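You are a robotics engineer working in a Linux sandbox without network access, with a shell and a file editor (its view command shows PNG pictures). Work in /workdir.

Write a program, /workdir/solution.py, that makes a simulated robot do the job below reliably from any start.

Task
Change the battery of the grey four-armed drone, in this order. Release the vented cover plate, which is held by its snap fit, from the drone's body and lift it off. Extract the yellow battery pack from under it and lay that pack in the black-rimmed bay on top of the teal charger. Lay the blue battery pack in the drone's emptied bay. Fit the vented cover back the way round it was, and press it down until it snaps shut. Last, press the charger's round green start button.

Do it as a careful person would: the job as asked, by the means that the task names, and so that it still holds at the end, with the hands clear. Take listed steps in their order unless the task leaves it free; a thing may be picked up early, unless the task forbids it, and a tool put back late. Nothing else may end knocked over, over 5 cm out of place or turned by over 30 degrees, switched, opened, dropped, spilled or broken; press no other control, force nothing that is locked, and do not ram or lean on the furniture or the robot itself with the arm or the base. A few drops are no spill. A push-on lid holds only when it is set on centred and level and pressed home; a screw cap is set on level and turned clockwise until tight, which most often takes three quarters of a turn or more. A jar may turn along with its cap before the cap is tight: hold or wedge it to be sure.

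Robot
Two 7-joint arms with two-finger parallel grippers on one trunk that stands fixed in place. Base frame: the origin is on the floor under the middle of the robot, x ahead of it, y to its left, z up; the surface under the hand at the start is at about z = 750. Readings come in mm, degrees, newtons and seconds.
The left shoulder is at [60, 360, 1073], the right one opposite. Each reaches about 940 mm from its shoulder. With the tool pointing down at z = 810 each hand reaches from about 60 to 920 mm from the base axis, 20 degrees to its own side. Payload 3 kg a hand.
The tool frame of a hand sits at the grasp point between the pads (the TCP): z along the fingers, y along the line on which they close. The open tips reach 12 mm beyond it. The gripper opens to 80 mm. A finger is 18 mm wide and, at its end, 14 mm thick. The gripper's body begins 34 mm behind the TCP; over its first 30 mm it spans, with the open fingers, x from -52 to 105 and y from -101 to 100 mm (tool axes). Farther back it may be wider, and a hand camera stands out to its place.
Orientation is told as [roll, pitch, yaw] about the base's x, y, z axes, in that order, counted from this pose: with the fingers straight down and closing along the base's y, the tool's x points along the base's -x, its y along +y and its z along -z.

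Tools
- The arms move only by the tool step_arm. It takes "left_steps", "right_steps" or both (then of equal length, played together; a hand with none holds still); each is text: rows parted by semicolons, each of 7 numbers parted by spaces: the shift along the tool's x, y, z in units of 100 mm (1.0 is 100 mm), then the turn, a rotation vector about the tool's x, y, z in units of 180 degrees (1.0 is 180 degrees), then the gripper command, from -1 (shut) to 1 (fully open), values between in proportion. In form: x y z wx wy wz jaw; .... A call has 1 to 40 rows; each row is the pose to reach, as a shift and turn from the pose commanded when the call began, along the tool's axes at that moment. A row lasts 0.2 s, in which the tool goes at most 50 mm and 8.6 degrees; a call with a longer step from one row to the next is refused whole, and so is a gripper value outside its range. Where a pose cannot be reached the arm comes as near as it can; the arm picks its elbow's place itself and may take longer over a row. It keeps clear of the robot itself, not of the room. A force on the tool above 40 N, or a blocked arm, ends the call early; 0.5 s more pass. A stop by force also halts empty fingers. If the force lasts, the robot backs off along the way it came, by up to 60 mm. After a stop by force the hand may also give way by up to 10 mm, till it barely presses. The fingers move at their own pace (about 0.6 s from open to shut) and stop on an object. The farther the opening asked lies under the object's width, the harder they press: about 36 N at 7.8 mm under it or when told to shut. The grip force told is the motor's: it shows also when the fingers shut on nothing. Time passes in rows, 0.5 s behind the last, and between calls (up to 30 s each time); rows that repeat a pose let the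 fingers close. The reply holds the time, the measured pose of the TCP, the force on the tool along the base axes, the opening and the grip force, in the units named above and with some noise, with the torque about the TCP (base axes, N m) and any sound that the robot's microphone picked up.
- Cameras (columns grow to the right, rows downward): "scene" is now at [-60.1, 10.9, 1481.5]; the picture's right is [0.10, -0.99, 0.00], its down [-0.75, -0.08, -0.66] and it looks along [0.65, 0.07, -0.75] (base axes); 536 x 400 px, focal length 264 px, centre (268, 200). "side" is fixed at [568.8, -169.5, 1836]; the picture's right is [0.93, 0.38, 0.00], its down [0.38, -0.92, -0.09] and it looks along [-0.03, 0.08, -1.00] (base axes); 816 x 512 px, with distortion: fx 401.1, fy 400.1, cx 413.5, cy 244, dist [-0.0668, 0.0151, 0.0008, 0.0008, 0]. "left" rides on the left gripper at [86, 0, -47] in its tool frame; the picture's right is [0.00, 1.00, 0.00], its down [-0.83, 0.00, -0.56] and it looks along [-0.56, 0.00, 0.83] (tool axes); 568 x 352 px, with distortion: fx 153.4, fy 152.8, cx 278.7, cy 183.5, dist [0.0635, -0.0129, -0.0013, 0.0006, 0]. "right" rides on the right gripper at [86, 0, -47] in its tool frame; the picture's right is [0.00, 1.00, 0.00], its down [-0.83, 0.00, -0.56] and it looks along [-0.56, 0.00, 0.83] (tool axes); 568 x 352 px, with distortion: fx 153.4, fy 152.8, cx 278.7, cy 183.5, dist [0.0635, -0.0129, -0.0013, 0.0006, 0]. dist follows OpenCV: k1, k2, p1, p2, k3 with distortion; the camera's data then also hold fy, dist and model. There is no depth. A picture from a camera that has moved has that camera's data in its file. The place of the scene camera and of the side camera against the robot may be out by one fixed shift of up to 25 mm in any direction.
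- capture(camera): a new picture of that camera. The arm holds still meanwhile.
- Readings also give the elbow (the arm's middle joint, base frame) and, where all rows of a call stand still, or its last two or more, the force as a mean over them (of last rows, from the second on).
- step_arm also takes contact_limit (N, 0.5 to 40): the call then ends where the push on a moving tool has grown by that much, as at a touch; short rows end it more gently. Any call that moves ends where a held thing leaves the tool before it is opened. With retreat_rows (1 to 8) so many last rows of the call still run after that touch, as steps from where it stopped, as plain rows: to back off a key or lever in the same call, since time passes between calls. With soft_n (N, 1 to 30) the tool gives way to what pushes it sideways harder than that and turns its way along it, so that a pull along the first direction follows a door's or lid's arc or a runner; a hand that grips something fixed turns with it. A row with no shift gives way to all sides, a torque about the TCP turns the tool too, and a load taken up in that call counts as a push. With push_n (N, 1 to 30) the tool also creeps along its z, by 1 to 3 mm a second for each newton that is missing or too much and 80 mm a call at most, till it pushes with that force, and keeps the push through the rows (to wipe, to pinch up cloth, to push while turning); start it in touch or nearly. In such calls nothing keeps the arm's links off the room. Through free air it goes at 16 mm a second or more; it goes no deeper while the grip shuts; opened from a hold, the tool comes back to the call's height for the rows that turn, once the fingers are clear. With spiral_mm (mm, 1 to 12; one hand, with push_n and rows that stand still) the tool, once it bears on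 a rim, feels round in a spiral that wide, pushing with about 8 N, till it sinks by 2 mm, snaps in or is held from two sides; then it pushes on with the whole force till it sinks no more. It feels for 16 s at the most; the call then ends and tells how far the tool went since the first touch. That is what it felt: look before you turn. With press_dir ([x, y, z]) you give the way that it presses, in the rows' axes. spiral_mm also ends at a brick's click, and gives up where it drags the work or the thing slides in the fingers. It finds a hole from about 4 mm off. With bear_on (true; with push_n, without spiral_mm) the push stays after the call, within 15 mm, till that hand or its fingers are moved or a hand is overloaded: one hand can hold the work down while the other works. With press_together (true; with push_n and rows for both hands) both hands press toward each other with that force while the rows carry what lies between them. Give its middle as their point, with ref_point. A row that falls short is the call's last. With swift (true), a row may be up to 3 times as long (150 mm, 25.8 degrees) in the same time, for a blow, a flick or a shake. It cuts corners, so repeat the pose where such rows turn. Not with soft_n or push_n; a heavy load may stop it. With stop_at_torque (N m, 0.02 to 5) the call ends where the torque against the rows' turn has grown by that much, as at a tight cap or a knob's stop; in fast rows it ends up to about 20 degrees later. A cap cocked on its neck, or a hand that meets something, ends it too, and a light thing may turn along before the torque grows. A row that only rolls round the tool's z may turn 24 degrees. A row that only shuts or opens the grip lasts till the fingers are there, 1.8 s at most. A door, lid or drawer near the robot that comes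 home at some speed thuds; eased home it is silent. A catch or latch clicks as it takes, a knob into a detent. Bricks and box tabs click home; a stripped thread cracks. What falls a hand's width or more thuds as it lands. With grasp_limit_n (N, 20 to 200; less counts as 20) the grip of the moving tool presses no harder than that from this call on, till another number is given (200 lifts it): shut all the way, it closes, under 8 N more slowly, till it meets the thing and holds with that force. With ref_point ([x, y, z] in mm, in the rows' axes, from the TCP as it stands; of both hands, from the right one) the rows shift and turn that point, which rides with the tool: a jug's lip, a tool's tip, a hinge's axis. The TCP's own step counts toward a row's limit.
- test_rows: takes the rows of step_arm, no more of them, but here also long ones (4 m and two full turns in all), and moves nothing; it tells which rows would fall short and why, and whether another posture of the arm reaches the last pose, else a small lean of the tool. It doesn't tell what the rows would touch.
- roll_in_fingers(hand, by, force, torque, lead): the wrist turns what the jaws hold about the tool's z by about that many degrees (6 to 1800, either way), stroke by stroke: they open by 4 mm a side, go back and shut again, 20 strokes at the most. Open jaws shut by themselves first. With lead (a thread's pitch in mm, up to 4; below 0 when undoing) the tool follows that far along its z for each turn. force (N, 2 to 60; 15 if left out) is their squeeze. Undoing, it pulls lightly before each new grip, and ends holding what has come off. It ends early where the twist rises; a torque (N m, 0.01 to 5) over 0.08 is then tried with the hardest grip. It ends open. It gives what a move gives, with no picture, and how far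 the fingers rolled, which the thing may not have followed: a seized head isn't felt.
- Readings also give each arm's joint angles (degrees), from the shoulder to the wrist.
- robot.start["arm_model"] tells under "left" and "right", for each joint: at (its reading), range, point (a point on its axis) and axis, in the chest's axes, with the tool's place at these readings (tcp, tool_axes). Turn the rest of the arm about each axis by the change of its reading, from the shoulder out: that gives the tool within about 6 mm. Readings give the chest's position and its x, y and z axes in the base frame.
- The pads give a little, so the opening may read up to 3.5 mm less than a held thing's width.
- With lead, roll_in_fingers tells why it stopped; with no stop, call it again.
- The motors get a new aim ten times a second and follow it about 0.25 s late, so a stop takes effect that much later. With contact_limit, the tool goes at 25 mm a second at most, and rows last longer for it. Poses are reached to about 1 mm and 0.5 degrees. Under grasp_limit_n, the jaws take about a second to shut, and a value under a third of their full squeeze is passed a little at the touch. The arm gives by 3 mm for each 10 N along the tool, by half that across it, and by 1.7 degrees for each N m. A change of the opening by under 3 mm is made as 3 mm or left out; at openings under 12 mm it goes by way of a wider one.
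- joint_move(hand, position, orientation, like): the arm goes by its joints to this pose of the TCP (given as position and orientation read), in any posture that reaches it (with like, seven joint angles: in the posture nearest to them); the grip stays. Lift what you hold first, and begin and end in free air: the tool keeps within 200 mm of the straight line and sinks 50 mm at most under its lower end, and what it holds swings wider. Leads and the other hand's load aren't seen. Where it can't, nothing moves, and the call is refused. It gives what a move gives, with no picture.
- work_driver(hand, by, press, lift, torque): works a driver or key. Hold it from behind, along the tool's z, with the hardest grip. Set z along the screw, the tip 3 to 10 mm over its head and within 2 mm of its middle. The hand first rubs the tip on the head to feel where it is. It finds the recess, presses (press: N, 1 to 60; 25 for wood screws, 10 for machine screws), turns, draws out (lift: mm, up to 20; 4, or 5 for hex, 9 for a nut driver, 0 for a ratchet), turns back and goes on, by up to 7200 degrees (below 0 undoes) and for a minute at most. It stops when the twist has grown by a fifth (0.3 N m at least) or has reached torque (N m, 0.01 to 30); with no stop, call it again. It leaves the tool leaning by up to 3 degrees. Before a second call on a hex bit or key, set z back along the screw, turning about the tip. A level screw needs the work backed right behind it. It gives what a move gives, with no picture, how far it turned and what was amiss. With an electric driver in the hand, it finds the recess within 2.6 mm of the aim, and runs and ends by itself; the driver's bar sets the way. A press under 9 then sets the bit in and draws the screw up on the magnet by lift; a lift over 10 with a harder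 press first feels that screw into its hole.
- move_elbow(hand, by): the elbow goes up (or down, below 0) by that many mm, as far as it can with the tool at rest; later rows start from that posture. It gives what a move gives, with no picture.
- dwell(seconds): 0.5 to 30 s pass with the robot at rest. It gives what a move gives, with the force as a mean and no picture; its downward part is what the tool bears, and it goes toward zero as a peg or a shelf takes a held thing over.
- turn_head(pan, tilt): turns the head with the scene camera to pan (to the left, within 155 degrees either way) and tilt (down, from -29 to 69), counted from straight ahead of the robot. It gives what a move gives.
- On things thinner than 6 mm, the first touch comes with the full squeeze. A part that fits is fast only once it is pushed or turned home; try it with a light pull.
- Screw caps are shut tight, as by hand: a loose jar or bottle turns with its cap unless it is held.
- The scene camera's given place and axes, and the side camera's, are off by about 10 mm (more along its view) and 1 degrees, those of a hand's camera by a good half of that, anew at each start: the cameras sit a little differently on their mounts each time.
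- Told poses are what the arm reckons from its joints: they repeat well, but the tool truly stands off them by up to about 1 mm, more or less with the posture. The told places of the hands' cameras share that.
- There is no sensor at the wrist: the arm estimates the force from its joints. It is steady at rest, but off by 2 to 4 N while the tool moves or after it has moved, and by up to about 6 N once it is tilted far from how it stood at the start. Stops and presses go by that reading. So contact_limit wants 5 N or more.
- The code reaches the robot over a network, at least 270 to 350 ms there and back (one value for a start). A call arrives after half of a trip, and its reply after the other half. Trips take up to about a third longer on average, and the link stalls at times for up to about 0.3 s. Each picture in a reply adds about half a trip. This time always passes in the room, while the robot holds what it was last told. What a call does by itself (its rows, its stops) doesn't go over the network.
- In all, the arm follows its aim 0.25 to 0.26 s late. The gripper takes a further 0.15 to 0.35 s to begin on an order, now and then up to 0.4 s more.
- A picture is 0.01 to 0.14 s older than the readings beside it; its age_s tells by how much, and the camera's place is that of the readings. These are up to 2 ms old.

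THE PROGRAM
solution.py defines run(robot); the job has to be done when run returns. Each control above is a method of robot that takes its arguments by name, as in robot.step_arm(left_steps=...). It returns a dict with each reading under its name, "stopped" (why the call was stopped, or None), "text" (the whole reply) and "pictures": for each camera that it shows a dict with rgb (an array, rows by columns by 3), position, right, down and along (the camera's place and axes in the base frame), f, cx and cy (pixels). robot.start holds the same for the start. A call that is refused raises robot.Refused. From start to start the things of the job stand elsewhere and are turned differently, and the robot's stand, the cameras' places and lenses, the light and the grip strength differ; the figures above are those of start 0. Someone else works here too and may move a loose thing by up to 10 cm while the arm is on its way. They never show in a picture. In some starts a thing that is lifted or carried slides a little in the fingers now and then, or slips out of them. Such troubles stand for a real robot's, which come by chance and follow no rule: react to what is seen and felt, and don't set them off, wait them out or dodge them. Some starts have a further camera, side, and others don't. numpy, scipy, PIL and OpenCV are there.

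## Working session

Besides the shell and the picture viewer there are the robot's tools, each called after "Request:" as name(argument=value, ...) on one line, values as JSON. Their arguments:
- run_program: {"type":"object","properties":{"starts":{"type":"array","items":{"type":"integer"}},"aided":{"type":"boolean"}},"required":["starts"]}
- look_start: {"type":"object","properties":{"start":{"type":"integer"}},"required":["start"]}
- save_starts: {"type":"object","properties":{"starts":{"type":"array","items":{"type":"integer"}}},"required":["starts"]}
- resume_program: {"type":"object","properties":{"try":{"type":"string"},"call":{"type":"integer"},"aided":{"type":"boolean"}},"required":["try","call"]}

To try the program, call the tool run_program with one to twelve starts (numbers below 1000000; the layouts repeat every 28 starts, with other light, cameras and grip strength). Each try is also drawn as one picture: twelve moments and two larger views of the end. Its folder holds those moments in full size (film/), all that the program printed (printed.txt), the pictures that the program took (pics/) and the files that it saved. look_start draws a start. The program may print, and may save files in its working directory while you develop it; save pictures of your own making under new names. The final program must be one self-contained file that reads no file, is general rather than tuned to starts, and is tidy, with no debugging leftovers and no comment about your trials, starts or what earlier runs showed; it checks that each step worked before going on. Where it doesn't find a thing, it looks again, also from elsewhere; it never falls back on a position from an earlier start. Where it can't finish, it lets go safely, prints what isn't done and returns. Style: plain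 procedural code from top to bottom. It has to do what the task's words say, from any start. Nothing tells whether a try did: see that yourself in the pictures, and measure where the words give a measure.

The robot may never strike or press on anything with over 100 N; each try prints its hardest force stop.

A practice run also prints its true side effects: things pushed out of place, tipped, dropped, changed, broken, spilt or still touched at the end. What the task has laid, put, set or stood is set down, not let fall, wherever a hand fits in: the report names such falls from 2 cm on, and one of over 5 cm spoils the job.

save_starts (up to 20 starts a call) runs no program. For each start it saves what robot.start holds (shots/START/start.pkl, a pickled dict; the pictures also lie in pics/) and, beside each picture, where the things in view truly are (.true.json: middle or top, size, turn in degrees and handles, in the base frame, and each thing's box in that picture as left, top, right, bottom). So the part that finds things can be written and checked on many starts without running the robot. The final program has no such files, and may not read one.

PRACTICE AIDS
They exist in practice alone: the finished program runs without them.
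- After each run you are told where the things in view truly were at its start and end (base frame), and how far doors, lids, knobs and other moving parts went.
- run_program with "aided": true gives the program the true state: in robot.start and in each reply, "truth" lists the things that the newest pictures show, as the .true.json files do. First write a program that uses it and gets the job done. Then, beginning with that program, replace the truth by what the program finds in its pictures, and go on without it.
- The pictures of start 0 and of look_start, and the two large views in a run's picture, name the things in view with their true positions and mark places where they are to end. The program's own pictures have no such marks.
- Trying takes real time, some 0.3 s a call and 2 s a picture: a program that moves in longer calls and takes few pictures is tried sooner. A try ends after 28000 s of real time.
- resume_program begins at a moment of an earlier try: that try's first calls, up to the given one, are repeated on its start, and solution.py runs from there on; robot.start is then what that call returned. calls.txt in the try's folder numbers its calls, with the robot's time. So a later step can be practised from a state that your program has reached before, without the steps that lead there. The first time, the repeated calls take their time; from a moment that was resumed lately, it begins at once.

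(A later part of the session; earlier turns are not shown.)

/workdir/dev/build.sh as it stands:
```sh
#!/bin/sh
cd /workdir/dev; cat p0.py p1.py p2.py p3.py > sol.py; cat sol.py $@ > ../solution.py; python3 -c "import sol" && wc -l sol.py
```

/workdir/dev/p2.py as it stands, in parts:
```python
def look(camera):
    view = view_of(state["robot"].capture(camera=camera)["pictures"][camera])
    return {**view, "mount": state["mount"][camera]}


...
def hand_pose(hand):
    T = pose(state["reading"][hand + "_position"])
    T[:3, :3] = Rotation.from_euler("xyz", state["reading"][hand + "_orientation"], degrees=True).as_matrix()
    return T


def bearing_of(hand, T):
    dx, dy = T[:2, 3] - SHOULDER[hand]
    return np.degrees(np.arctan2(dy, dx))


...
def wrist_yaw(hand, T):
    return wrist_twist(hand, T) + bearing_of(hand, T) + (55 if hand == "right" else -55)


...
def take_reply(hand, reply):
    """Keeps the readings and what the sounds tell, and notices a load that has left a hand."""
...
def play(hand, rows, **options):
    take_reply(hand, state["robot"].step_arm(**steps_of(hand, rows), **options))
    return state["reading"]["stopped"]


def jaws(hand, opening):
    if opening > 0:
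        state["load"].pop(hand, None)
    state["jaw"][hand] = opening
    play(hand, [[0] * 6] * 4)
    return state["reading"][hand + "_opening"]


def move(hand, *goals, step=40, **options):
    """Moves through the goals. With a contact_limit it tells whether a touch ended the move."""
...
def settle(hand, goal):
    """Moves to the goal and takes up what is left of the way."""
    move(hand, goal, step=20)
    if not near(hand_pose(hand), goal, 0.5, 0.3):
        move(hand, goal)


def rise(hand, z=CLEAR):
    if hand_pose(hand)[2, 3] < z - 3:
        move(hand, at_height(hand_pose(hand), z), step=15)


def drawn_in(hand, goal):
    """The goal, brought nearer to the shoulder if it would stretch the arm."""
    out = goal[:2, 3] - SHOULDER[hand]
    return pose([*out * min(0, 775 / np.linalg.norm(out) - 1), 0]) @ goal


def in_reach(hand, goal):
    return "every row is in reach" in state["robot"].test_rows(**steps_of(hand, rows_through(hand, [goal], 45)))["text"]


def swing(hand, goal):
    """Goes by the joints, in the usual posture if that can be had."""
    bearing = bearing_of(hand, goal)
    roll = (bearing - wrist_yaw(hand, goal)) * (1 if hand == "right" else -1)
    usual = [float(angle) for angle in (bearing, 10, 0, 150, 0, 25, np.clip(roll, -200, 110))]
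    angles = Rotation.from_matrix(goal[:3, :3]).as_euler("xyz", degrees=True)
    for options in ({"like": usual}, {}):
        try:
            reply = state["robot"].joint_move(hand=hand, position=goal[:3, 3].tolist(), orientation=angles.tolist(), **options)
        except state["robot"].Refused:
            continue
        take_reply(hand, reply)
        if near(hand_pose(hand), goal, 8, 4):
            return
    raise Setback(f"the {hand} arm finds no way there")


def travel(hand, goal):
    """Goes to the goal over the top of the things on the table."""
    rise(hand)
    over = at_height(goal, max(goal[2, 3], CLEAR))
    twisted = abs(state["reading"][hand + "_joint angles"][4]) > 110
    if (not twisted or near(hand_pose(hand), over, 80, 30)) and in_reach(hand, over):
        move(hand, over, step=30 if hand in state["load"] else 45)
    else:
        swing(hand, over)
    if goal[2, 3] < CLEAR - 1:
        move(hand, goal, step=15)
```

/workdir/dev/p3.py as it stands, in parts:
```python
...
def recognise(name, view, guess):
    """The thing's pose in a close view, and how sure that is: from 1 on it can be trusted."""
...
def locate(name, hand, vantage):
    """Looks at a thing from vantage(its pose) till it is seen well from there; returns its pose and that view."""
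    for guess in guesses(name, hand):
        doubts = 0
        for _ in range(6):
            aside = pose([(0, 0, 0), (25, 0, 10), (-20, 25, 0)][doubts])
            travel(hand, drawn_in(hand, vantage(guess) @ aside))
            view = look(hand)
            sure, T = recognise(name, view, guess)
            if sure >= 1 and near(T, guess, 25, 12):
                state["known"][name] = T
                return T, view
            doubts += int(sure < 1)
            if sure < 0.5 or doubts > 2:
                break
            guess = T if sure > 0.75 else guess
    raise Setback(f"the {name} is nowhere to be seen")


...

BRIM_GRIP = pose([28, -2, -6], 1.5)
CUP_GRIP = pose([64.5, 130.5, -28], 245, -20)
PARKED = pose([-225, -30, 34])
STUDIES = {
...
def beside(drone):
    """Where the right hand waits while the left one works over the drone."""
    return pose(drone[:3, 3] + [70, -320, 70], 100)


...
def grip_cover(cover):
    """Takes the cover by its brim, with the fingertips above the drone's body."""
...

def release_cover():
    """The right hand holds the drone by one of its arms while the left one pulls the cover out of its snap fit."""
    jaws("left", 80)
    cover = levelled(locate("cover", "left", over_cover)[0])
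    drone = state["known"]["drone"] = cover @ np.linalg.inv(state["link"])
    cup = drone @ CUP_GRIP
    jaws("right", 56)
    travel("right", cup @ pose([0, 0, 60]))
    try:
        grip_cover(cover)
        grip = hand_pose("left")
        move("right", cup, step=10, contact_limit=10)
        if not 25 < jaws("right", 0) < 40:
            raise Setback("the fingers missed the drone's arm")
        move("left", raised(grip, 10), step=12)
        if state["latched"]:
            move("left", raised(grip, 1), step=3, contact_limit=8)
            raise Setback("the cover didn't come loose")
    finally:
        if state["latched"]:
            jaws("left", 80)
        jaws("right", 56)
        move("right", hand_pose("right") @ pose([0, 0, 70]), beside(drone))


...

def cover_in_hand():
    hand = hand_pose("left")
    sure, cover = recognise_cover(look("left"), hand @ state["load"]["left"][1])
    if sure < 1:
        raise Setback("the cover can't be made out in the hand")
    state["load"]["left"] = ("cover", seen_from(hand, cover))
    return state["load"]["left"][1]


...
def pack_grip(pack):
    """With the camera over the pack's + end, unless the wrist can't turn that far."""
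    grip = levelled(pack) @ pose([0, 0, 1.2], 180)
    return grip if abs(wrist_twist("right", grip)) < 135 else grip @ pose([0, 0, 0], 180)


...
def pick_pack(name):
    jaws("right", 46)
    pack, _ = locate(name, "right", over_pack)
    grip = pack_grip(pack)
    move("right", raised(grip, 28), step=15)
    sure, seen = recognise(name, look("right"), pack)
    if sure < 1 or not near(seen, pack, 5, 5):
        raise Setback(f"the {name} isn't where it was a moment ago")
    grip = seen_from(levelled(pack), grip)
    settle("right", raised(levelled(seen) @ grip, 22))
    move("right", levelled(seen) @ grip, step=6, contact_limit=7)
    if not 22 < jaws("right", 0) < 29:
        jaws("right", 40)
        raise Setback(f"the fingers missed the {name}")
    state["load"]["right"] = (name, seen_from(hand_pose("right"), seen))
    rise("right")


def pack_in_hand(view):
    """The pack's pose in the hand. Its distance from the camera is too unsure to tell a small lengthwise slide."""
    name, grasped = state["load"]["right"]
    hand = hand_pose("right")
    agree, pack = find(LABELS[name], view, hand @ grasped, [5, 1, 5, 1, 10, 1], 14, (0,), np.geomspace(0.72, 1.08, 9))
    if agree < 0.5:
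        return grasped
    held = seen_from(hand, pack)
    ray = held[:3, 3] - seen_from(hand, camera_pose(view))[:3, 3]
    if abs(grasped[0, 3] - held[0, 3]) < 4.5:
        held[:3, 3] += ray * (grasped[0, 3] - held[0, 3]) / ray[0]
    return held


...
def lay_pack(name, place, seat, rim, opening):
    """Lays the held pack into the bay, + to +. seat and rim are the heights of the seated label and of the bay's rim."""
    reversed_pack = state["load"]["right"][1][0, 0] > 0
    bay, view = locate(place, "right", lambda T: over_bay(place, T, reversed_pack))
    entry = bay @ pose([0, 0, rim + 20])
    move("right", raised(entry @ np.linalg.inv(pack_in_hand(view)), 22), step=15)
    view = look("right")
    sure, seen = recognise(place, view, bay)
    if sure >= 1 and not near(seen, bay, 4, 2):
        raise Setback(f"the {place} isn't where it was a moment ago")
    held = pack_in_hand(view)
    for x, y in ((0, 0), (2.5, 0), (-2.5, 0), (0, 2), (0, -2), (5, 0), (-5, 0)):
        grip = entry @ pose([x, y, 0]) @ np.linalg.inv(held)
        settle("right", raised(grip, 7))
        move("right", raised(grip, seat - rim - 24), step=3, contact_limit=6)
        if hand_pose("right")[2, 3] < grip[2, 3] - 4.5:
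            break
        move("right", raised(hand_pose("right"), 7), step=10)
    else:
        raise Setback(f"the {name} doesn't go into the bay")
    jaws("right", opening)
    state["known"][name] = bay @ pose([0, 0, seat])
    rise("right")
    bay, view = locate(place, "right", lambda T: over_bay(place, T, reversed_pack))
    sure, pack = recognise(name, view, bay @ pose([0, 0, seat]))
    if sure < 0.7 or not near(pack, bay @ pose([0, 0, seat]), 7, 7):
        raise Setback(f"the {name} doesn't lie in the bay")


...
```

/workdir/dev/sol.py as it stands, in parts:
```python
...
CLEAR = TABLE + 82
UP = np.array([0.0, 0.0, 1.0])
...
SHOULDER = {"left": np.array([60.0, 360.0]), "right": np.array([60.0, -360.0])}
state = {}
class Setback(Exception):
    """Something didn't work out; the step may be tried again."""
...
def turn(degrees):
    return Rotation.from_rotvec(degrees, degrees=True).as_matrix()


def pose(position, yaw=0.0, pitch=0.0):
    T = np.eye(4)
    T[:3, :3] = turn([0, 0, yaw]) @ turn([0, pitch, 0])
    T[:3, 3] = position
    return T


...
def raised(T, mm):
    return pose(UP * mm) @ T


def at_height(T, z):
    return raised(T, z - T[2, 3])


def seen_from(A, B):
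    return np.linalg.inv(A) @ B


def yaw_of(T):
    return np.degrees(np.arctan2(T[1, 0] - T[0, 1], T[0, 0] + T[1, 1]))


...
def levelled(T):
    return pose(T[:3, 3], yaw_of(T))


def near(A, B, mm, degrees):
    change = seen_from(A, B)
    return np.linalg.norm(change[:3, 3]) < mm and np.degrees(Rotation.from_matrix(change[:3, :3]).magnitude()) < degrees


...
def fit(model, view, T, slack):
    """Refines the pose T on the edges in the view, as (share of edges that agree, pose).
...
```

```bash
cd /workdir; ls runs | tail -30; for d in runs/021*; do echo $d; grep -n -A22 "== release" $d/notes.txt | cut -c1-170 | grep -v capture | head -24; done | head -120
```

```text
007_start0
008_start1
009_start1
010_start1
011_start1
012_start1
013_start2
013_start3
014_start3
015_start3
016_start0
016_start3
016_start4
016_start5
016_start6
016_start7
017_start1
017_start4
018_start1
019_start1
020_start1
021_start1
021_start10
021_start11
021_start3
021_start8
021_start9
022_start1
023_start3
024_start3
runs/021_start1
27:== release the cover and lift it off @30
28-31 60s step_ left [405.7, 117.6, 840.1] [-0.2, 0.2, -99.5] F[-0.4, 0.1, -0.5] o79.9 j[18, 7, 15, 151, -5, 21, -60]  
29-33 62s step_ left [406.9, 141.2, 836.2] [0.4, -0.2, -100.9] F[1.5, -1.4, -1.3] o79.9 j[16, 6, 15, 154, -5, 18, -65]  
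31-    recognise(cover) -> 1.58 [ 415.   168.6  804.2    0.    -0.2 -102.3]  0.5s
32-35 65s step_ right [484.8, -149.6, 874.7] [0.0, 0.0, 100.1] F[-0.2, 0.9, 1.7] o55.9 j[-31, 14, 55, 141, -22, 32, -57]  
33-37 67s step_ right [544.9, 67.5, 833.4] [0.3, -20.0, 142.8] F[-0.4, -1.0, 0.2] o55.9 j[-8, 56, 53, 98, -30, 53, -89]  
34-38 68s step_ left [407.4, 141.8, 815.9] [-0.2, -0.2, -100.8] F[0.3, -2.5, -0.8] o79.9 j[16, 10, 13, 153, -7, 16, -63]  
35-39 70s step_ left [407.3, 141.9, 798.4] [-0.2, 0.3, -100.8] F[-0.3, -0.9, 1.2] o79.9 j[18, 14, 11, 152, -11, 14, -60]  
36-40 72s step_ left [407.3, 141.8, 798.3] [-0.3, 0.3, -100.8] F[-0.1, -0.9, 0.7] o69.6 j[18, 14, 11, 152, -11, 14, -59]  
37-41 76s step_ right [528.9, 80.0, 777.3] [-0.3, -20.2, 142.8] F[0.0, -0.6, 0.5] o55.9 j[-4, 60, 49, 98, -32, 46, -88]  
38-42 78s step_ right [528.7, 80.0, 777.2] [-0.3, -20.2, 142.9] F[-0.2, -2.9, 0.8] o31.9 j[-4, 60, 49, 98, -32, 46, -88]  
39-43 79s step_ left [407.2, 142.0, 806.7] [-0.4, 0.4, -100.7] F[1.2, -0.8, -4.8] o69.4 j[17, 12, 12, 153, -10, 15, -60]  
40-44 80s step_ left [407.0, 141.6, 802.6] [1.0, 0.0, -100.9] F[-1.6, 1.8, 2.4] o68.6 j[18, 13, 10, 153, -12, 12, -59]  
41-45 82s step_ left [407.4, 141.5, 800.5] [-0.1, 0.4, -101.4] F[1.2, -2.1, -1.5] o79.7 j[18, 13, 11, 152, -12, 14, -60]  
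42-46 84s step_ right [528.5, 80.0, 777.2] [-0.2, -20.1, 142.7] F[0.4, 0.5, -0.1] o55.9 j[-4, 60, 49, 98, -32, 46, -88]  
43-47 86s step_ right [547.5, 65.6, 842.7] [-0.2, -20.0, 142.7] F[-0.1, 0.4, 0.6] o55.9 j[-9, 55, 55, 99, -30, 53, -89]  
44-48 89s step_ right [485.1, -148.8, 875.2] [0.3, -0.4, 100.2] F[-0.7, 0.7, 1.0] o55.9 j[-32, 15, 56, 141, -23, 32, -57]  
45-!! the cover didn't come loose
46:== release the cover and lift it off @48
47-49 90s step_ left [407.2, 141.3, 800.6] [-0.1, 0.4, -101.4] F[-0.4, -0.1, -1.1] o79.7 j[18, 13, 11, 152, -12, 14, -60]  
48-50 92s step_ left [406.4, 141.3, 831.7] [-0.1, 0.4, -101.4] F[0.1, -0.6, -3.1] o79.7 j[16, 7, 14, 154, -6, 19, -64]  
49-52 93s step_ left [407.9, 141.7, 836.5] [0.0, -0.1, -100.9] F[0.1, -1.8, -3.7] o79.7 j[15, 6, 15, 154, -4, 19, -65]  
51-    recognise(cover) -> 1.58 [ 414.   168.7  804.1   -0.1   -0.2 -101.7]  0.8s
52-54 97s step_ right [485.1, -148.8, 875.2] [0.2, -0.4, 100.2] F[0.0, 0.7, 0.8] o55.9 j[-33, 15, 56, 141, -23, 32, -57]  
runs/021_start10
27:== release the cover and lift it off @30
28-31 61s step_ left [355.0, 117.7, 840.4] [0.2, 0.0, -99.9] F[0.2, 0.0, -1.4] o80.0 j[27, 2, 11, 159, -1, 18, -59]  
29-33 62s step_ left [355.9, 142.0, 837.0] [-0.3, -0.1, -101.1] F[0.5, 0.3, -0.4] o80.0 j[25, 1, 10, 161, 0, 17, -65]  
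31-    recognise(cover) -> 1.61 [ 364.3  168.7  804.5    0.     0.  -102.6]  0.8s
32-35 66s step_ right [432.8, -151.2, 874.0] [0.1, 0.2, 99.5] F[0.4, 0.9, 0.1] o56.0 j[-47, 7, 74, 150, -16, 28, -58]  
33-37 68s step_ right [491.7, 66.1, 832.7] [0.0, -20.2, 142.3] F[-0.3, -0.7, 0.0] o56.0 j[-12, 52, 56, 109, -32, 46, -84]  
34-38 70s step_ left [356.0, 141.9, 816.9] [0.1, -0.1, -101.0] F[0.8, 0.0, -0.5] o80.0 j[26, 5, 9, 161, -4, 12, -61]  
35-39 71s step_ left [356.7, 141.6, 798.1] [0.1, -0.1, -101.4] F[0.0, 0.5, -0.5] o80.0 j[27, 10, 7, 160, -7, 9, -59]  
36-40 73s step_ left [356.7, 141.6, 798.0] [0.1, 0.0, -101.5] F[-0.5, 0.3, -0.4] o69.8 j[27, 10, 7, 160, -7, 9, -59]  
37-41 77s step_ right [478.1, 77.9, 776.0] [-0.1, -20.2, 142.2] F[-0.7, 0.2, 0.1] o56.0 j[-6, 57, 51, 108, -35, 41, -82]  
38-42 79s step_ right [478.0, 77.7, 776.1] [-0.1, -20.1, 142.1] F[-0.2, 0.6, 0.1] o31.8 j[-6, 57, 51, 108, -35, 41, -82]  
39-43 80s step_ left [355.9, 141.5, 807.8] [0.2, -0.1, -101.4] F[-0.2, 1.1, -1.9] o69.6 j[26, 7, 8, 161, -6, 11, -60] pop 
40-44 82s step_ right [477.9, 77.6, 776.3] [-0.1, -20.1, 142.2] F[-0.1, 0.5, 0.4] o55.8 j[-6, 57, 51, 108, -35, 41, -82]  
41-45 83s step_ right [496.7, 62.8, 842.9] [-0.2, -20.0, 142.2] F[0.2, -0.1, -0.7] o55.8 j[-13, 52, 57, 109, -31, 47, -84]  
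42-46 85s step_ right [433.2, -149.6, 873.7] [0.1, 0.0, 100.0] F[0.1, 0.5, 0.2] o55.8 j[-48, 8, 74, 150, -18, 28, -57]  
43-47 86s step_ left [356.5, 141.4, 832.1] [0.1, 0.0, -101.5] F[-0.5, -1.2, -1.3] o69.4 j[25, 2, 10, 161, -1, 15, -63]  
44-48 89s step_ left [377.4, 369.5, 832.9] [0.1, 0.0, -101.4] F[0.6, -0.8, -0.9] o69.4 j[7, -4, -9, 170, -2, 13, -101]  
45-== lay the yellow pack in the charger @48
46-49 91s step_ right [433.7, -149.6, 874.1] [0.1, 0.0, 99.8] F[-0.5, 0.4, -0.1] o45.8 j[-48, 8, 74, 150, -18, 28, -57]  
47-51 95s step_ right [364.9, 169.4, 840.8] [0.1, 0.0, 77.0] F[-0.7, -0.8, 0.3] o45.8 j[19, 39, 42, 111, -37, 44, 7]  
49-    recognise(yellow pack) -> 1.43 [364.2 169.3 800.3  -0.   -0.  -90.4]  0.4s
runs/021_start11
27:== release the cover and lift it off @30
28-31 62s step_ left [355.9, 118.2, 840.0] [-0.2, 0.2, -99.9] F[-1.2, -0.1, 0.0] o80.0 j[32, 2, 6, 159, -1, 18, -59]  
29-33 64s step_ left [356.4, 143.1, 837.3] [0.3, -0.3, -101.3] F[-0.2, -1.2, -0.8] o80.0 j[30, 1, 5, 162, 0, 16, -65]  
31-    recognise(cover) -> 1.60 [ 364.3  170.   804.8    0.1   -0.1 -102.7]  0.8s
32-35 67s step_ right [432.3, -151.6, 873.4] [-0.1, 0.0, 99.8] F[0.4, 0.4, -1.2] o56.1 j[-37, 4, 65, 151, -8, 26, -64]  
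33-37 70s step_ right [493.4, 65.0, 831.8] [0.4, -20.4, 142.4] F[-0.4, 0.4, -2.0] o56.1 j[-10, 51, 54, 109, -28, 46, -87]  
34-38 71s step_ left [355.7, 143.0, 816.0] [0.0, 0.4, -101.2] F[-0.1, 0.1, 0.3] o80.0 j[30, 5, 4, 161, -3, 13, -62]  
35-39 72s step_ left [357.0, 143.2, 817.1] [0.2, -0.2, -101.2] F[-0.1, -0.2, -0.4] o80.0 j[30, 5, 5, 161, -2, 12, -63]  
36-40 74s step_ left [355.9, 142.9, 799.0] [-0.3, -0.2, -101.1] F[-1.2, -1.7, 1.8] o80.0 j[30, 9, 5, 160, -2, 9, -63]  
37-41 76s step_ left [355.6, 142.6, 799.7] [-0.2, -0.1, -101.0] F[-1.2, -1.9, 2.5] o68.5 j[30, 9, 4, 160, -3, 10, -62]  
38-42 79s step_ right [477.7, 77.7, 777.0] [-0.1, -20.0, 142.2] F[-0.4, 0.3, -0.5] o56.1 j[-5, 55, 49, 109, -31, 40, -84]  
39-43 81s step_ right [477.2, 77.5, 776.5] [0.0, -20.0, 142.3] F[-2.4, -0.4, -0.3] o31.7 j[-5, 55, 49, 109, -31, 40, -84]  
40-44 82s step_ left [355.1, 142.9, 808.5] [-0.1, 0.0, -101.7] F[-1.9, -0.9, -0.1] o67.8 j[30, 7, 5, 161, -3, 11, -63] pop 
41-45 84s step_ right [478.0, 77.5, 776.8] [0.0, -20.0, 142.3] F[-0.5, -1.1, 0.0] o55.9 j[-5, 55, 49, 109, -31, 40, -84]  
42-46 86s step_ right [496.9, 63.1, 843.1] [-0.1, -20.0, 142.3] F[1.2, 0.6, -2.9] o55.9 j[-11, 49, 54, 110, -27, 46, -87]  
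43-47 88s step_ right [433.7, -152.4, 873.0] [-0.2, -0.1, 100.1] F[-0.9, 0.7, -0.7] o55.9 j[-40, 5, 67, 151, -11, 26, -63]  
44-48 89s step_ left [354.7, 143.0, 832.3] [-0.1, 0.0, -101.6] F[-1.1, 0.3, -0.6] o67.6 j[29, 2, 6, 162, 0, 16, -64]  
45-49 92s step_ left [375.8, 367.6, 832.4] [0.0, -0.2, -101.2] F[-0.3, -3.4, -1.2] o67.6 j[11, -4, -13, 170, -3, 13, -100]  
46-== lay the yellow pack in the charger @49
47-50 94s step_ right [434.1, -152.1, 873.2] [0.0, 0.0, 100.1] F[0.0, 0.2, -0.2] o45.8 j[-40, 5, 67, 151, -11, 27, -63]  
48-52 97s step_ right [363.6, 169.4, 840.2] [-0.2, 0.2, 77.3] F[0.3, -0.8, 0.1] o45.8 j[21, 38, 40, 111, -36, 43, 6]  
runs/021_start3
27:== release the cover and lift it off @30
28-31 62s step_ left [355.4, 118.0, 840.9] [0.1, -0.3, -99.9] F[-0.3, 0.3, -0.3] o80.0 j[32, 2, 6, 159, 0, 18, -60]  
29-33 63s step_ left [356.6, 141.5, 835.5] [-0.1, 0.1, -100.5] F[-0.2, -1.2, 0.7] o80.0 j[31, 1, 5, 161, 0, 16, -63]  
31-    recognise(cover) -> 1.59 [ 364.5  169.   803.8    0.1   -0.2 -102. ]  0.6s
32-35 66s step_ right [435.0, -150.9, 874.5] [0.4, 0.1, 99.9] F[0.7, 1.2, 0.0] o56.0 j[-47, 8, 73, 150, -16, 28, -58]  
33-37 68s step_ right [496.7, 66.0, 832.1] [0.3, -20.0, 142.6] F[-0.1, -1.3, 1.3] o56.0 j[-11, 53, 56, 108, -32, 47, -85]  
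34-38 69s step_ left [357.2, 142.6, 816.5] [-0.1, 0.2, -100.4] F[0.4, -0.4, -0.2] o80.0 j[30, 5, 4, 161, -2, 13, -62]  
35-39 70s step_ left [356.3, 141.5, 815.3] [0.1, -0.3, -100.5] F[0.9, 0.0, 0.2] o80.0 j[30, 6, 5, 161, -1, 12, -63]  
36-40 72s step_ left [357.2, 142.5, 797.9] [-0.1, 0.2, -100.3] F[0.6, 0.1, 0.4] o80.0 j[31, 9, 3, 160, -4, 9, -61]  
37-41 74s step_ left [357.1, 142.5, 797.9] [-0.1, 0.2, -100.7] F[1.0, 0.8, 0.6] o69.2 j[31, 9, 3, 160, -4, 9, -61]  
38-42 77s step_ right [480.2, 79.1, 775.8] [0.1, -19.9, 142.9] F[-1.4, 0.0, 2.9] o56.0 j[-6, 58, 51, 107, -35, 42, -83]  
39-43 79s step_ right [479.9, 78.7, 775.9] [0.0, -19.8, 143.1] F[-3.9, -2.5, 2.8] o31.8 j[-6, 57, 51, 107, -35, 42, -83]  
40-44 80s step_ left [356.6, 141.9, 807.9] [0.0, 0.2, -101.8] F[0.4, 0.4, -0.1] o68.8 j[31, 7, 4, 160, -3, 11, -62] pop 
41-45 82s step_ right [479.9, 79.0, 776.3] [0.0, -19.9, 143.0] F[-0.6, -0.8, 2.8] o55.8 j[-6, 57, 51, 108, -35, 42, -83]  
42-46 84s step_ right [498.7, 64.5, 842.3] [-0.1, -19.8, 143.0] F[-0.3, 0.2, 1.7] o55.8 j[-12, 52, 57, 108, -32, 48, -85]  
43-47 86s step_ right [435.6, -149.7, 873.2] [-0.2, -0.2, 99.8] F[0.3, 0.9, -0.9] o55.8 j[-47, 9, 73, 150, -19, 28, -57]  
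44-48 87s step_ left [356.0, 141.8, 832.2] [0.0, 0.3, -101.7] F[0.1, 0.0, -1.9] o68.8 j[30, 2, 5, 161, -1, 16, -64]  
45-49 90s step_ left [376.5, 369.0, 832.0] [0.0, -0.1, -100.9] F[-1.0, 0.2, 0.2] o68.8 j[11, -4, -14, 170, -3, 13, -100]  
46-== lay the yellow pack in the charger @49
47-50 92s step_ right [435.9, -149.4, 873.3] [-0.2, -0.2, 99.9] F[0.3, 0.8, -0.5] o45.8 j[-47, 9, 73, 150, -19, 28, -57]  
48-52 96s step_ right [366.9, 168.7, 840.5] [0.3, 0.1, 77.6] F[-1.0, 0.3, -0.2] o45.8 j[19, 39, 42, 111, -37, 44, 6]  
runs/021_start8
27:== release the cover and lift it off @30
28-31 60s step_ left [405.0, 167.2, 840.3] [-0.5, 0.2, -99.8] F[-0.5, -0.1, -0.1] o80.0 j[17, 3, 11, 156, -2, 19, -69]  
29-33 62s step_ left [406.8, 191.9, 836.1] [0.2, -0.2, -100.4] F[-0.8, -0.8, -1.8] o80.0 j[15, 3, 10, 158, -1, 17, -73]  
31-    recognise(cover) -> 1.59 [ 414.6  219.2  804.    -0.1   -0.1 -101.9]  0.6s
32-35 65s step_ right [484.4, -102.5, 871.8] [-0.1, -0.1, 100.0] F[0.1, 0.7, 0.5] o56.2 j[-20, 17, 49, 137, -24, 33, -51]  
33-37 68s step_ right [545.7, 115.0, 833.2] [0.1, -19.9, 143.0] F[-0.8, -1.5, -0.2] o56.2 j[0, 59, 51, 90, -29, 54, -88]  
34-38 69s step_ left [407.1, 192.2, 815.6] [0.1, -0.1, -100.4] F[0.0, 0.6, -0.7] o80.0 j[15, 7, 9, 158, -4, 13, -71]  
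35-39 71s step_ left [407.2, 192.3, 798.1] [0.0, 0.3, -100.4] F[0.7, -0.7, 0.1] o80.0 j[17, 11, 6, 157, -8, 11, -68]  
36-40 73s step_ left [407.1, 192.1, 797.9] [0.0, 0.2, -100.4] F[0.1, -0.6, 0.2] o69.4 j[17, 11, 6, 157, -7, 11, -68]  
37-41 76s step_ right [528.9, 127.9, 774.7] [0.3, -20.1, 142.7] F[0.8, -0.2, 1.0] o56.2 j[3, 64, 48, 89, -31, 49, -87]  
38-42 78s step_ right [528.6, 127.4, 774.8] [0.3, -20.1, 142.7] F[0.0, -0.3, 1.2] o32.0 j[2, 64, 48, 90, -31, 49, -87]  
39-43 79s step_ left [406.8, 192.5, 804.3] [-1.2, 0.5, -99.9] F[3.4, 0.5, -9.6] o69.4 j[16, 10, 8, 157, -6, 14, -69]  
40-44 80s step_ left [407.3, 192.4, 800.5] [-0.4, 0.1, -100.1] F[3.8, 2.4, -5.8] o69.4 j[16, 11, 7, 157, -7, 12, -69]  
41-45 83s step_ left [407.9, 192.3, 799.6] [-0.6, 0.0, -100.0] F[-1.2, 0.4, 0.6] o80.0 j[16, 11, 8, 157, -6, 12, -69]  
42-46 85s step_ right [529.4, 127.3, 775.2] [-0.2, -20.2, 142.9] F[-0.8, 0.2, 0.3] o55.8 j[2, 64, 48, 90, -31, 49, -87]  
43-47 87s step_ right [548.1, 112.9, 840.4] [-0.2, -20.2, 142.9] F[-0.3, 0.4, 0.2] o55.8 j[-1, 58, 52, 91, -28, 54, -89]  
44-48 89s step_ right [485.4, -102.1, 874.0] [0.0, 0.2, 99.7] F[1.2, 1.0, 0.7] o55.8 j[-21, 17, 50, 137, -25, 34, -50]  
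45-!! the cover didn't come loose
46:== release the cover and lift it off @48
47-49 91s step_ left [407.2, 192.8, 800.3] [-0.6, 0.0, -100.0] F[0.0, -1.5, 0.9] o80.0 j[16, 11, 8, 157, -6, 12, -69]  
48-50 92s step_ left [405.5, 191.8, 834.5] [1.3, 0.1, -101.0] F[-0.9, 0.0, -0.9] o80.0 j[15, 3, 10, 159, -3, 15, -72]  
49-52 94s step_ left [407.6, 191.6, 835.5] [0.0, -0.4, -100.6] F[0.1, -0.5, 0.1] o80.0 j[14, 3, 10, 158, -1, 17, -74]  
51-    recognise(cover) -> 1.58 [ 414.4  219.7  803.5   -0.1   -0.1 -101.7]  0.7s
52-54 96s step_ right [485.5, -101.6, 874.1] [0.1, 0.3, 99.9] F[1.1, 0.7, 1.0] o55.8 j[-21, 17, 50, 136, -25, 34, -50]  
runs/021_start9
27:== release the cover and lift it off @30
28-31 61s step_ left [355.3, 118.6, 841.0] [-0.3, -0.4, -99.8] F[-0.5, -1.0, -0.6] o80.0 j[27, 2, 11, 159, 0, 18, -61]  
29-33 62s step_ left [357.0, 142.8, 836.6] [0.1, 0.1, -100.4] F[0.0, -0.5, -0.6] o80.0 j[26, 1, 9, 161, -1, 16, -63]  
```

```bash
cd /workdir/dev; python3 -c "
import kin; print(kin.rg)"; python3 kin.py; cat ../runs/024_start3/printed.txt | cut -c1-260 | head -60; grep -v capture ../runs/024_start3/notes.txt | cut -c1-200 | head -40
```

```text
[[-164.  164.]
 [ -99.   99.]
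 [-164.  164.]
 [   6.  174.]
 [-164.  164.]
 [ -33.  179.]
 [-209.  119.]]
120 775 [ -13.   10.   10.  174. -154.    4.] [ -13.   10.   10.  174. -154.    4.] [ -13.   10.   10.  174. -154.    4.]
120 830
120 900
180 775 [   6.   13.   -6.  166. -143.   -2.] [   6.   13.   -6.  166. -143.   -2.] [   6.   13.   -6.  166. -143.   -2.]
180 830 [ -80.  -10.   83.  168. -144.  -17.] [ 100.   10.  -96.  168. -144.  -17.] [-65.  10.  97. 168. 144. -17.]
180 900 [ 72. -21. -43. 166. 153. -33.] [ 72. -21. -43. 166. 153. -33.] [ 72. -21. -43. 166. 153. -33.]
230 775 [  23.   17.  -19.  157. -141.   -9.] [  23.   17.  -19.  157. -141.   -9.] [ 10.  17.  21. 158. 135.  -8.]
230 830 [-40.  13.  68. 159. 143. -20.] [-45.  16.  76. 160. 135. -22.]
230 900 [ -54.  -15.   62.  157. -155.  -33.] [ -54.  -15.   62.  157. -155.  -33.] [ -54.  -15.   62.  157. -155.  -33.]
285 775 [  1.  23.  26. 147. 140. -16.] [ 92.  23. -53. 164.  85.  18.] [-54.  21.  50. 164. -84.  16.]
285 830 [  61.   19.  -54.  148. -143.  -25.] [  61.   19.  -54.  148. -143.  -25.] [-96.  47.  88. 169. -81.  47.]
285 900 [-39. -63.  74. 170.  70.  66.] [ 72. -59. -72. 170. -67.  62.] [ 68. -51. -67. 171. -61.  54.]
340 775 [-53.  28.  52. 157. -76.  22.] [-52.  27.  52. 157. -75.  22.] [-39.  21.  41. 158. -67.  15.]
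340 830 [ 18.  -1.  -1. 167.  -0.  14.] [ 18.  -1.  -1. 167.  -0.  14.] [ 18.  -1.  -1. 167.  -0.  14.]
340 900 [ 68. -27. -60. 164. -40.  38.] [ 59. -23. -49. 165. -31.  34.] [-21. -21.  45. 165.  28.  33.]
81 143s joint right [334.0, -264.0, 831.7] [0.0, -0.1, -178.1] F[0.3, 0.7, -0.2] o44.2 j[62, -10, -54, 173, -33, 14, -140]  
# [19, 10, 0, 160, 0, 10, -160] [62, -10, -54, 173, -33, 14, -140]
82 test right hand would fall short: row 2, 3, 4, 5, 6, 7, 8, 9, 10, 11, 12 (row 2: the arm would meet the robot's body; short by 21.0 mm and 3.0 degrees; another postu
83 test right hand would fall short: row 2, 3, 4, 5, 6, 7, 8, 9, 10, 11, 12, 13 (row 2: the arm would meet the robot's body; short by 20.0 mm and 2.0 degrees; another p
84 test right hand would fall short: row 1, 2, 3, 4, 5, 6, 7, 8, 9, 10, 11, 12, 13 (row 1: the arm would meet the robot's body; short by 5.0 mm and 1.0 degrees; another
85 test right hand would fall short: row 1, 2, 3, 4, 5, 6, 7, 8, 9, 10, 11, 12, 13, 14 (row 1: the arm would meet the robot's body; short by 4.0 mm and 0.0 degrees; ano
#  -15 ["182:(row 2: the arm would meet the robot's body; short by 21.0 mm ", "170:(row 2: the arm would meet the robot's body; short by 20.0 mm ", "158:(row 1: the arm would meet the robot's body; sh
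86 test right hand would fall short: row 2, 3, 4, 5, 6, 7, 8, 9, 10, 11, 12 (row 2: the arm would meet the robot's body; short by 5.0 mm and 1.0 degrees; another postur
87 test right hand would fall short: row 2, 3, 4, 5, 6, 7, 8, 9, 10, 11, 12, 13 (row 2: the arm would meet the robot's body; short by 10.0 mm and 2.0 degrees; no clear 
88 test right hand would fall short: row 2, 3, 4, 5, 6, 7, 8, 9, 10, 11, 12, 13 (row 2: the arm would meet the robot's body; short by 17.0 mm and 3.0 degrees; no clear 
89 test right hand would fall short: row 2, 3, 4, 5, 6, 7, 8, 9, 10, 11, 12, 13, 14 (row 2: the arm would meet the robot's body; short by 17.0 mm and 3.0 degrees; no cl
#  -25 ["182:(row 2: the arm would meet the robot's body; short by 5.0 mm a", "170:(row 2: the arm would meet the robot's body; short by 10.0 mm ", "158:(row 2: the arm would meet the robot's body; sh
90 149s joint right [272.9, -285.9, 832.4] [-0.1, 0.1, -178.0] F[-0.3, 1.1, 1.6] o44.2 j[57, 7, -43, 156, -163, -18, -4]  
# [19, 15, 0, 155, -155, -20, -15] [57, 7, -43, 156, -163, -18, -4]
91 test right hand would fall short: row 9 (row 9: the arm would meet the robot's body; short by 7.0 mm and 0.0 degrees; no clear posture reaches the last pose from her
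92 test right hand would fall short: row 9 (row 9: the arm would meet the robot's body; short by 15.0 mm and 0.0 degrees; no clear posture reaches the last pose from he
93 test right hand would fall short: row 8, 9, 10 (row 8: the arm would meet the robot's body; short by 7.0 mm and 0.0 degrees; no clear posture reaches the last pose f
94 test right hand would fall short: row 5, 6, 7, 8, 9, 10, 11 (row 5: the arm would meet the robot's body; short by 5.0 mm and 0.0 degrees; no clear posture reaches th
#  0 ["182:(row 9: the arm would meet the robot's body; short by 7.0 mm a", "170:(row 9: the arm would meet the robot's body; short by 15.0 mm ", "158:(row 8: the arm would meet the robot's body; shor
98 test right hand would fall short: row 7, 8 (row 7: the arm would meet the robot's body; short by 18.0 mm and 0.0 degrees; another posture of the arm reaches the last
#  -8 ['182:ok', '170:ok', '158:ok', "146:(row 7: the arm would meet the robot's body; short by 18.0 mm "]
#  -15 ['182:ok', '170:ok', '158:ok', '146:ok']
103 161s joint right [273.1, -286.4, 832.1] [0.3, -0.1, -177.9] F[0.7, -1.3, 0.1] o44.2 j[-15, 7, 39, 156, 164, -18, 37]  
# [19, 15, 0, 155, 155, -20, 35] [-15, 7, 39, 156, 164, -18, 37]
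104 test right hand would fall short: row 9 (row 9: the arm would meet the robot's body; short by 7.0 mm and 0.0 degrees; no clear posture reaches the last pose from her
105 test right hand would fall short: row 9 (row 9: the arm would meet the robot's body; short by 15.0 mm and 0.0 degrees; no clear posture reaches the last pose from he
106 test right hand would fall short: row 9, 10 (row 9: the arm would meet the robot's body; short by 7.0 mm and 0.0 degrees; no clear posture reaches the last pose from
107 test right hand would fall short: row 5, 6, 7, 8, 9, 10, 11 (row 5: the arm would meet the robot's body; short by 8.0 mm and 0.0 degrees; no clear posture reaches th
#  0 ["182:(row 9: the arm would meet the robot's body; short by 7.0 mm a", "170:(row 9: the arm would meet the robot's body; short by 15.0 mm ", "158:(row 9: the arm would meet the robot's body; shor
111 test right hand would fall short: row 7, 8, 11 (row 7: the arm would meet the robot's body; short by 20.0 mm and 0.0 degrees; another posture of the arm reaches the 
#  -8 ['182:ok', '170:ok', '158:ok', "146:(row 7: the arm would meet the robot's body; short by 20.0 mm "]
#  -15 ['182:ok', '170:ok', '158:ok', '146:ok']
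```

```bash
cd /workdir/dev; python3 - <<'E'
import re
p2=open('p2.py').read()
old=p2[p2.index('def drawn_in'):p2.index('def in_reach')]
new='''def outward(hand, T):
    """The level direction from the shoulder to T, and the distance."""
    out = np.r_[T[:2, 3] - SHOULDER[hand], 0]
    return out / np.linalg.norm(out), np.linalg.norm(out)


def drawn_in(hand, goal):
    """The goal, brought nearer to the shoulder if it would stretch the arm."""
    out, reach = outward(hand, goal)
    return pose(out * min(0, 775 - reach)) @ goal


def leaned(hand, goal):
    """The goal, leaned outward if it is so near the shoulder that the arm would meet the trunk."""
    out, reach = outward(hand, goal)
    lean = np.clip((300 - reach) / 9, 0, 15)
    T = raised(goal, lean / 6)
    T[:3, :3] = turn(np.cross(UP, out) * lean) @ goal[:3, :3]
    return T


def cramped(hand, goal):
    """Whether the goal is so near the shoulder that it takes the posture with the wrist turned over."""
    return outward(hand, goal)[1] < 280


'''
p2=p2.replace(old,new)
old=p2[p2.index('def swing'):]
new='''def swing(hand, goal):
    """Goes by the joints, in the posture that suits the goal if that can be had."""
    bearing = bearing_of(hand, goal)
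    roll = (bearing - wrist_yaw(hand, goal)) * (1 if hand == "right" else -1)
    wrist = (-155, -20, (roll + 380) % 360 - 225) if cramped(hand, goal) else (0, 25, roll)
    like = [float(angle) for angle in (bearing, 12, 0, 152, *wrist[:2], np.clip(wrist[2], -200, 110))]
    angles = Rotation.from_matrix(goal[:3, :3]).as_euler("xyz", degrees=True)
    for options in ({"like": like}, {}):
        try:
            reply = state["robot"].joint_move(hand=hand, position=goal[:3, 3].tolist(), orientation=angles.tolist(), **options)
        except state["robot"].Refused:
            continue
        take_reply(hand, reply)
        if near(hand_pose(hand), goal, 8, 4):
            return
    raise Setback(f"the {hand} arm finds no way there")


def travel(hand, goal):
    """Goes to the goal over the top of the things on the table."""
    rise(hand)
    over = at_height(goal, max(goal[2, 3], CLEAR))
    turned_over = abs(state["reading"][hand + "_joint angles"][4]) > 110
    if (turned_over == cramped(hand, goal) or near(hand_pose(hand), over, 80, 30)) and in_reach(hand, over):
        move(hand, over, step=30 if hand in state["load"] else 45)
    else:
        with suppress(Setback):
            rise(hand, CLEAR + 25)
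        swing(hand, at_height(goal, max(goal[2, 3], CLEAR + 25)))
    if hand_pose(hand)[2, 3] > goal[2, 3] + 3:
        move(hand, goal, step=15)

'''
p2=p2.replace(old,new)
open('p2.py','w').write(p2)

p3=open('p3.py').read()
p3=p3.replace('travel(hand, drawn_in(hand, vantage(guess) @ aside))','travel(hand, leaned(hand, drawn_in(hand, vantage(guess) @ aside)))')
p3=p3.replace('BRIM_GRIP = pose([28, -2, -6], 1.5)','BRIM_GRIP = pose([28, -2, -5], 1.5)').replace('PARKED = pose([-225, -30, 34])','PARKED = pose([-225, -30, -28])')
old=p3[p3.index('def release_cover'):p3.index('def cover_in_hand')]
new='''def pull_cover(cover):
    """Eases the gripped cover upward till it pops.

    Too deep a grip pinches the body along with it; too shallow a one slides up the dome, and the fingers close in."""
    for _ in range(5):
        grip = hand_pose("left")
        for _ in range(5):
            if state["latched"] and state["reading"]["left_opening"] > 68:
                play("left", [[0, 0, -0.014, 0, 0, 0]] * 2)
        firm = state["reading"]["left_opening"] > 68
        if firm and not state["latched"]:
            break
        move("left", raised(grip, 1), step=2)
        jaws("left", 80)
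        move("left", raised(grip, 1 if firm else -1), step=2)
        jaws("left", 0)
    if state["latched"]:
        raise Setback("the cover didn't come loose")
    state["load"]["left"] = ("cover", np.linalg.inv(BRIM_GRIP))


def release_cover():
    """The right hand holds the drone by one of its arms while the left one pulls the cover out of its snap fit."""
    jaws("left", 80)
    cover = levelled(locate("cover", "left", over_cover)[0])
    drone = state["known"]["drone"] = cover @ np.linalg.inv(state["link"])
    cup = drone @ CUP_GRIP
    jaws("right", 56)
    travel("right", cup @ pose([0, 0, 60]))
    try:
        grip_cover(cover)
        move("right", cup, step=10, contact_limit=10)
        if not 25 < jaws("right", 0) < 40:
            raise Setback("the fingers missed the drone's arm")
        pull_cover()
        move("left", raised(hand_pose("left"), 6), step=6)
    finally:
        if state["latched"]:
            jaws("left", 80)
        jaws("right", 56)
        move("right", hand_pose("right") @ pose([0, 0, 70]), beside(drone))


def hold_cover():
    if state["latched"]:
        release_cover()
    elif "left" not in state["load"]:
        jaws("left", 80)
        grip_cover(locate("cover", "left", over_cover)[0])


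def take_cover_off():
    """Ends with the cover held just above the table, behind the drone."""
    hold_cover()
    parked = state["known"]["drone"] @ PARKED @ BRIM_GRIP
    if not near(hand_pose("left"), parked, 15, 8):
        rise("left")
        move("left", at_height(parked, CLEAR), step=25)
        move("left", parked, step=5, contact_limit=7)


'''.replace('def pull_cover(cover)','def pull_cover()')
p3=p3.replace(old,new)
old=p3[p3.index('    grip = pack_grip(pack)\n    move'):p3.index('def pack_in_hand')]
new='''    grip = leaned("right", pack_grip(pack))
    move("right", raised(grip, 28), step=15)
    sure, seen = recognise(name, look("right"), pack)
    if sure < 1 or not near(seen, pack, 5, 5):
        raise Setback(f"the {name} isn't where it was a moment ago")
    grip = levelled(seen) @ seen_from(levelled(pack), grip)
    settle("right", raised(grip, 22))
    move("right", grip, step=6, contact_limit=7)
    if not 22 < jaws("right", 0) < 29:
        jaws("right", 40)
        raise Setback(f"the fingers missed the {name}")
    held = seen_from(hand_pose("right"), seen)
    state["load"]["right"] = (name, pose(held[:3, 3], yaw_of(held), -np.degrees(np.arcsin(held[2, 0]))))
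    rise("right")


'''
p3=p3.replace(old,new)
p3=p3.replace('(5, 0), (-5, 0)):','(5, 0), (-5, 0), (7.5, 0), (-7.5, 0)):')
open('p3.py','w').write(p3)
E
./build.sh dbg.py
```

```text
960 sol.py
```

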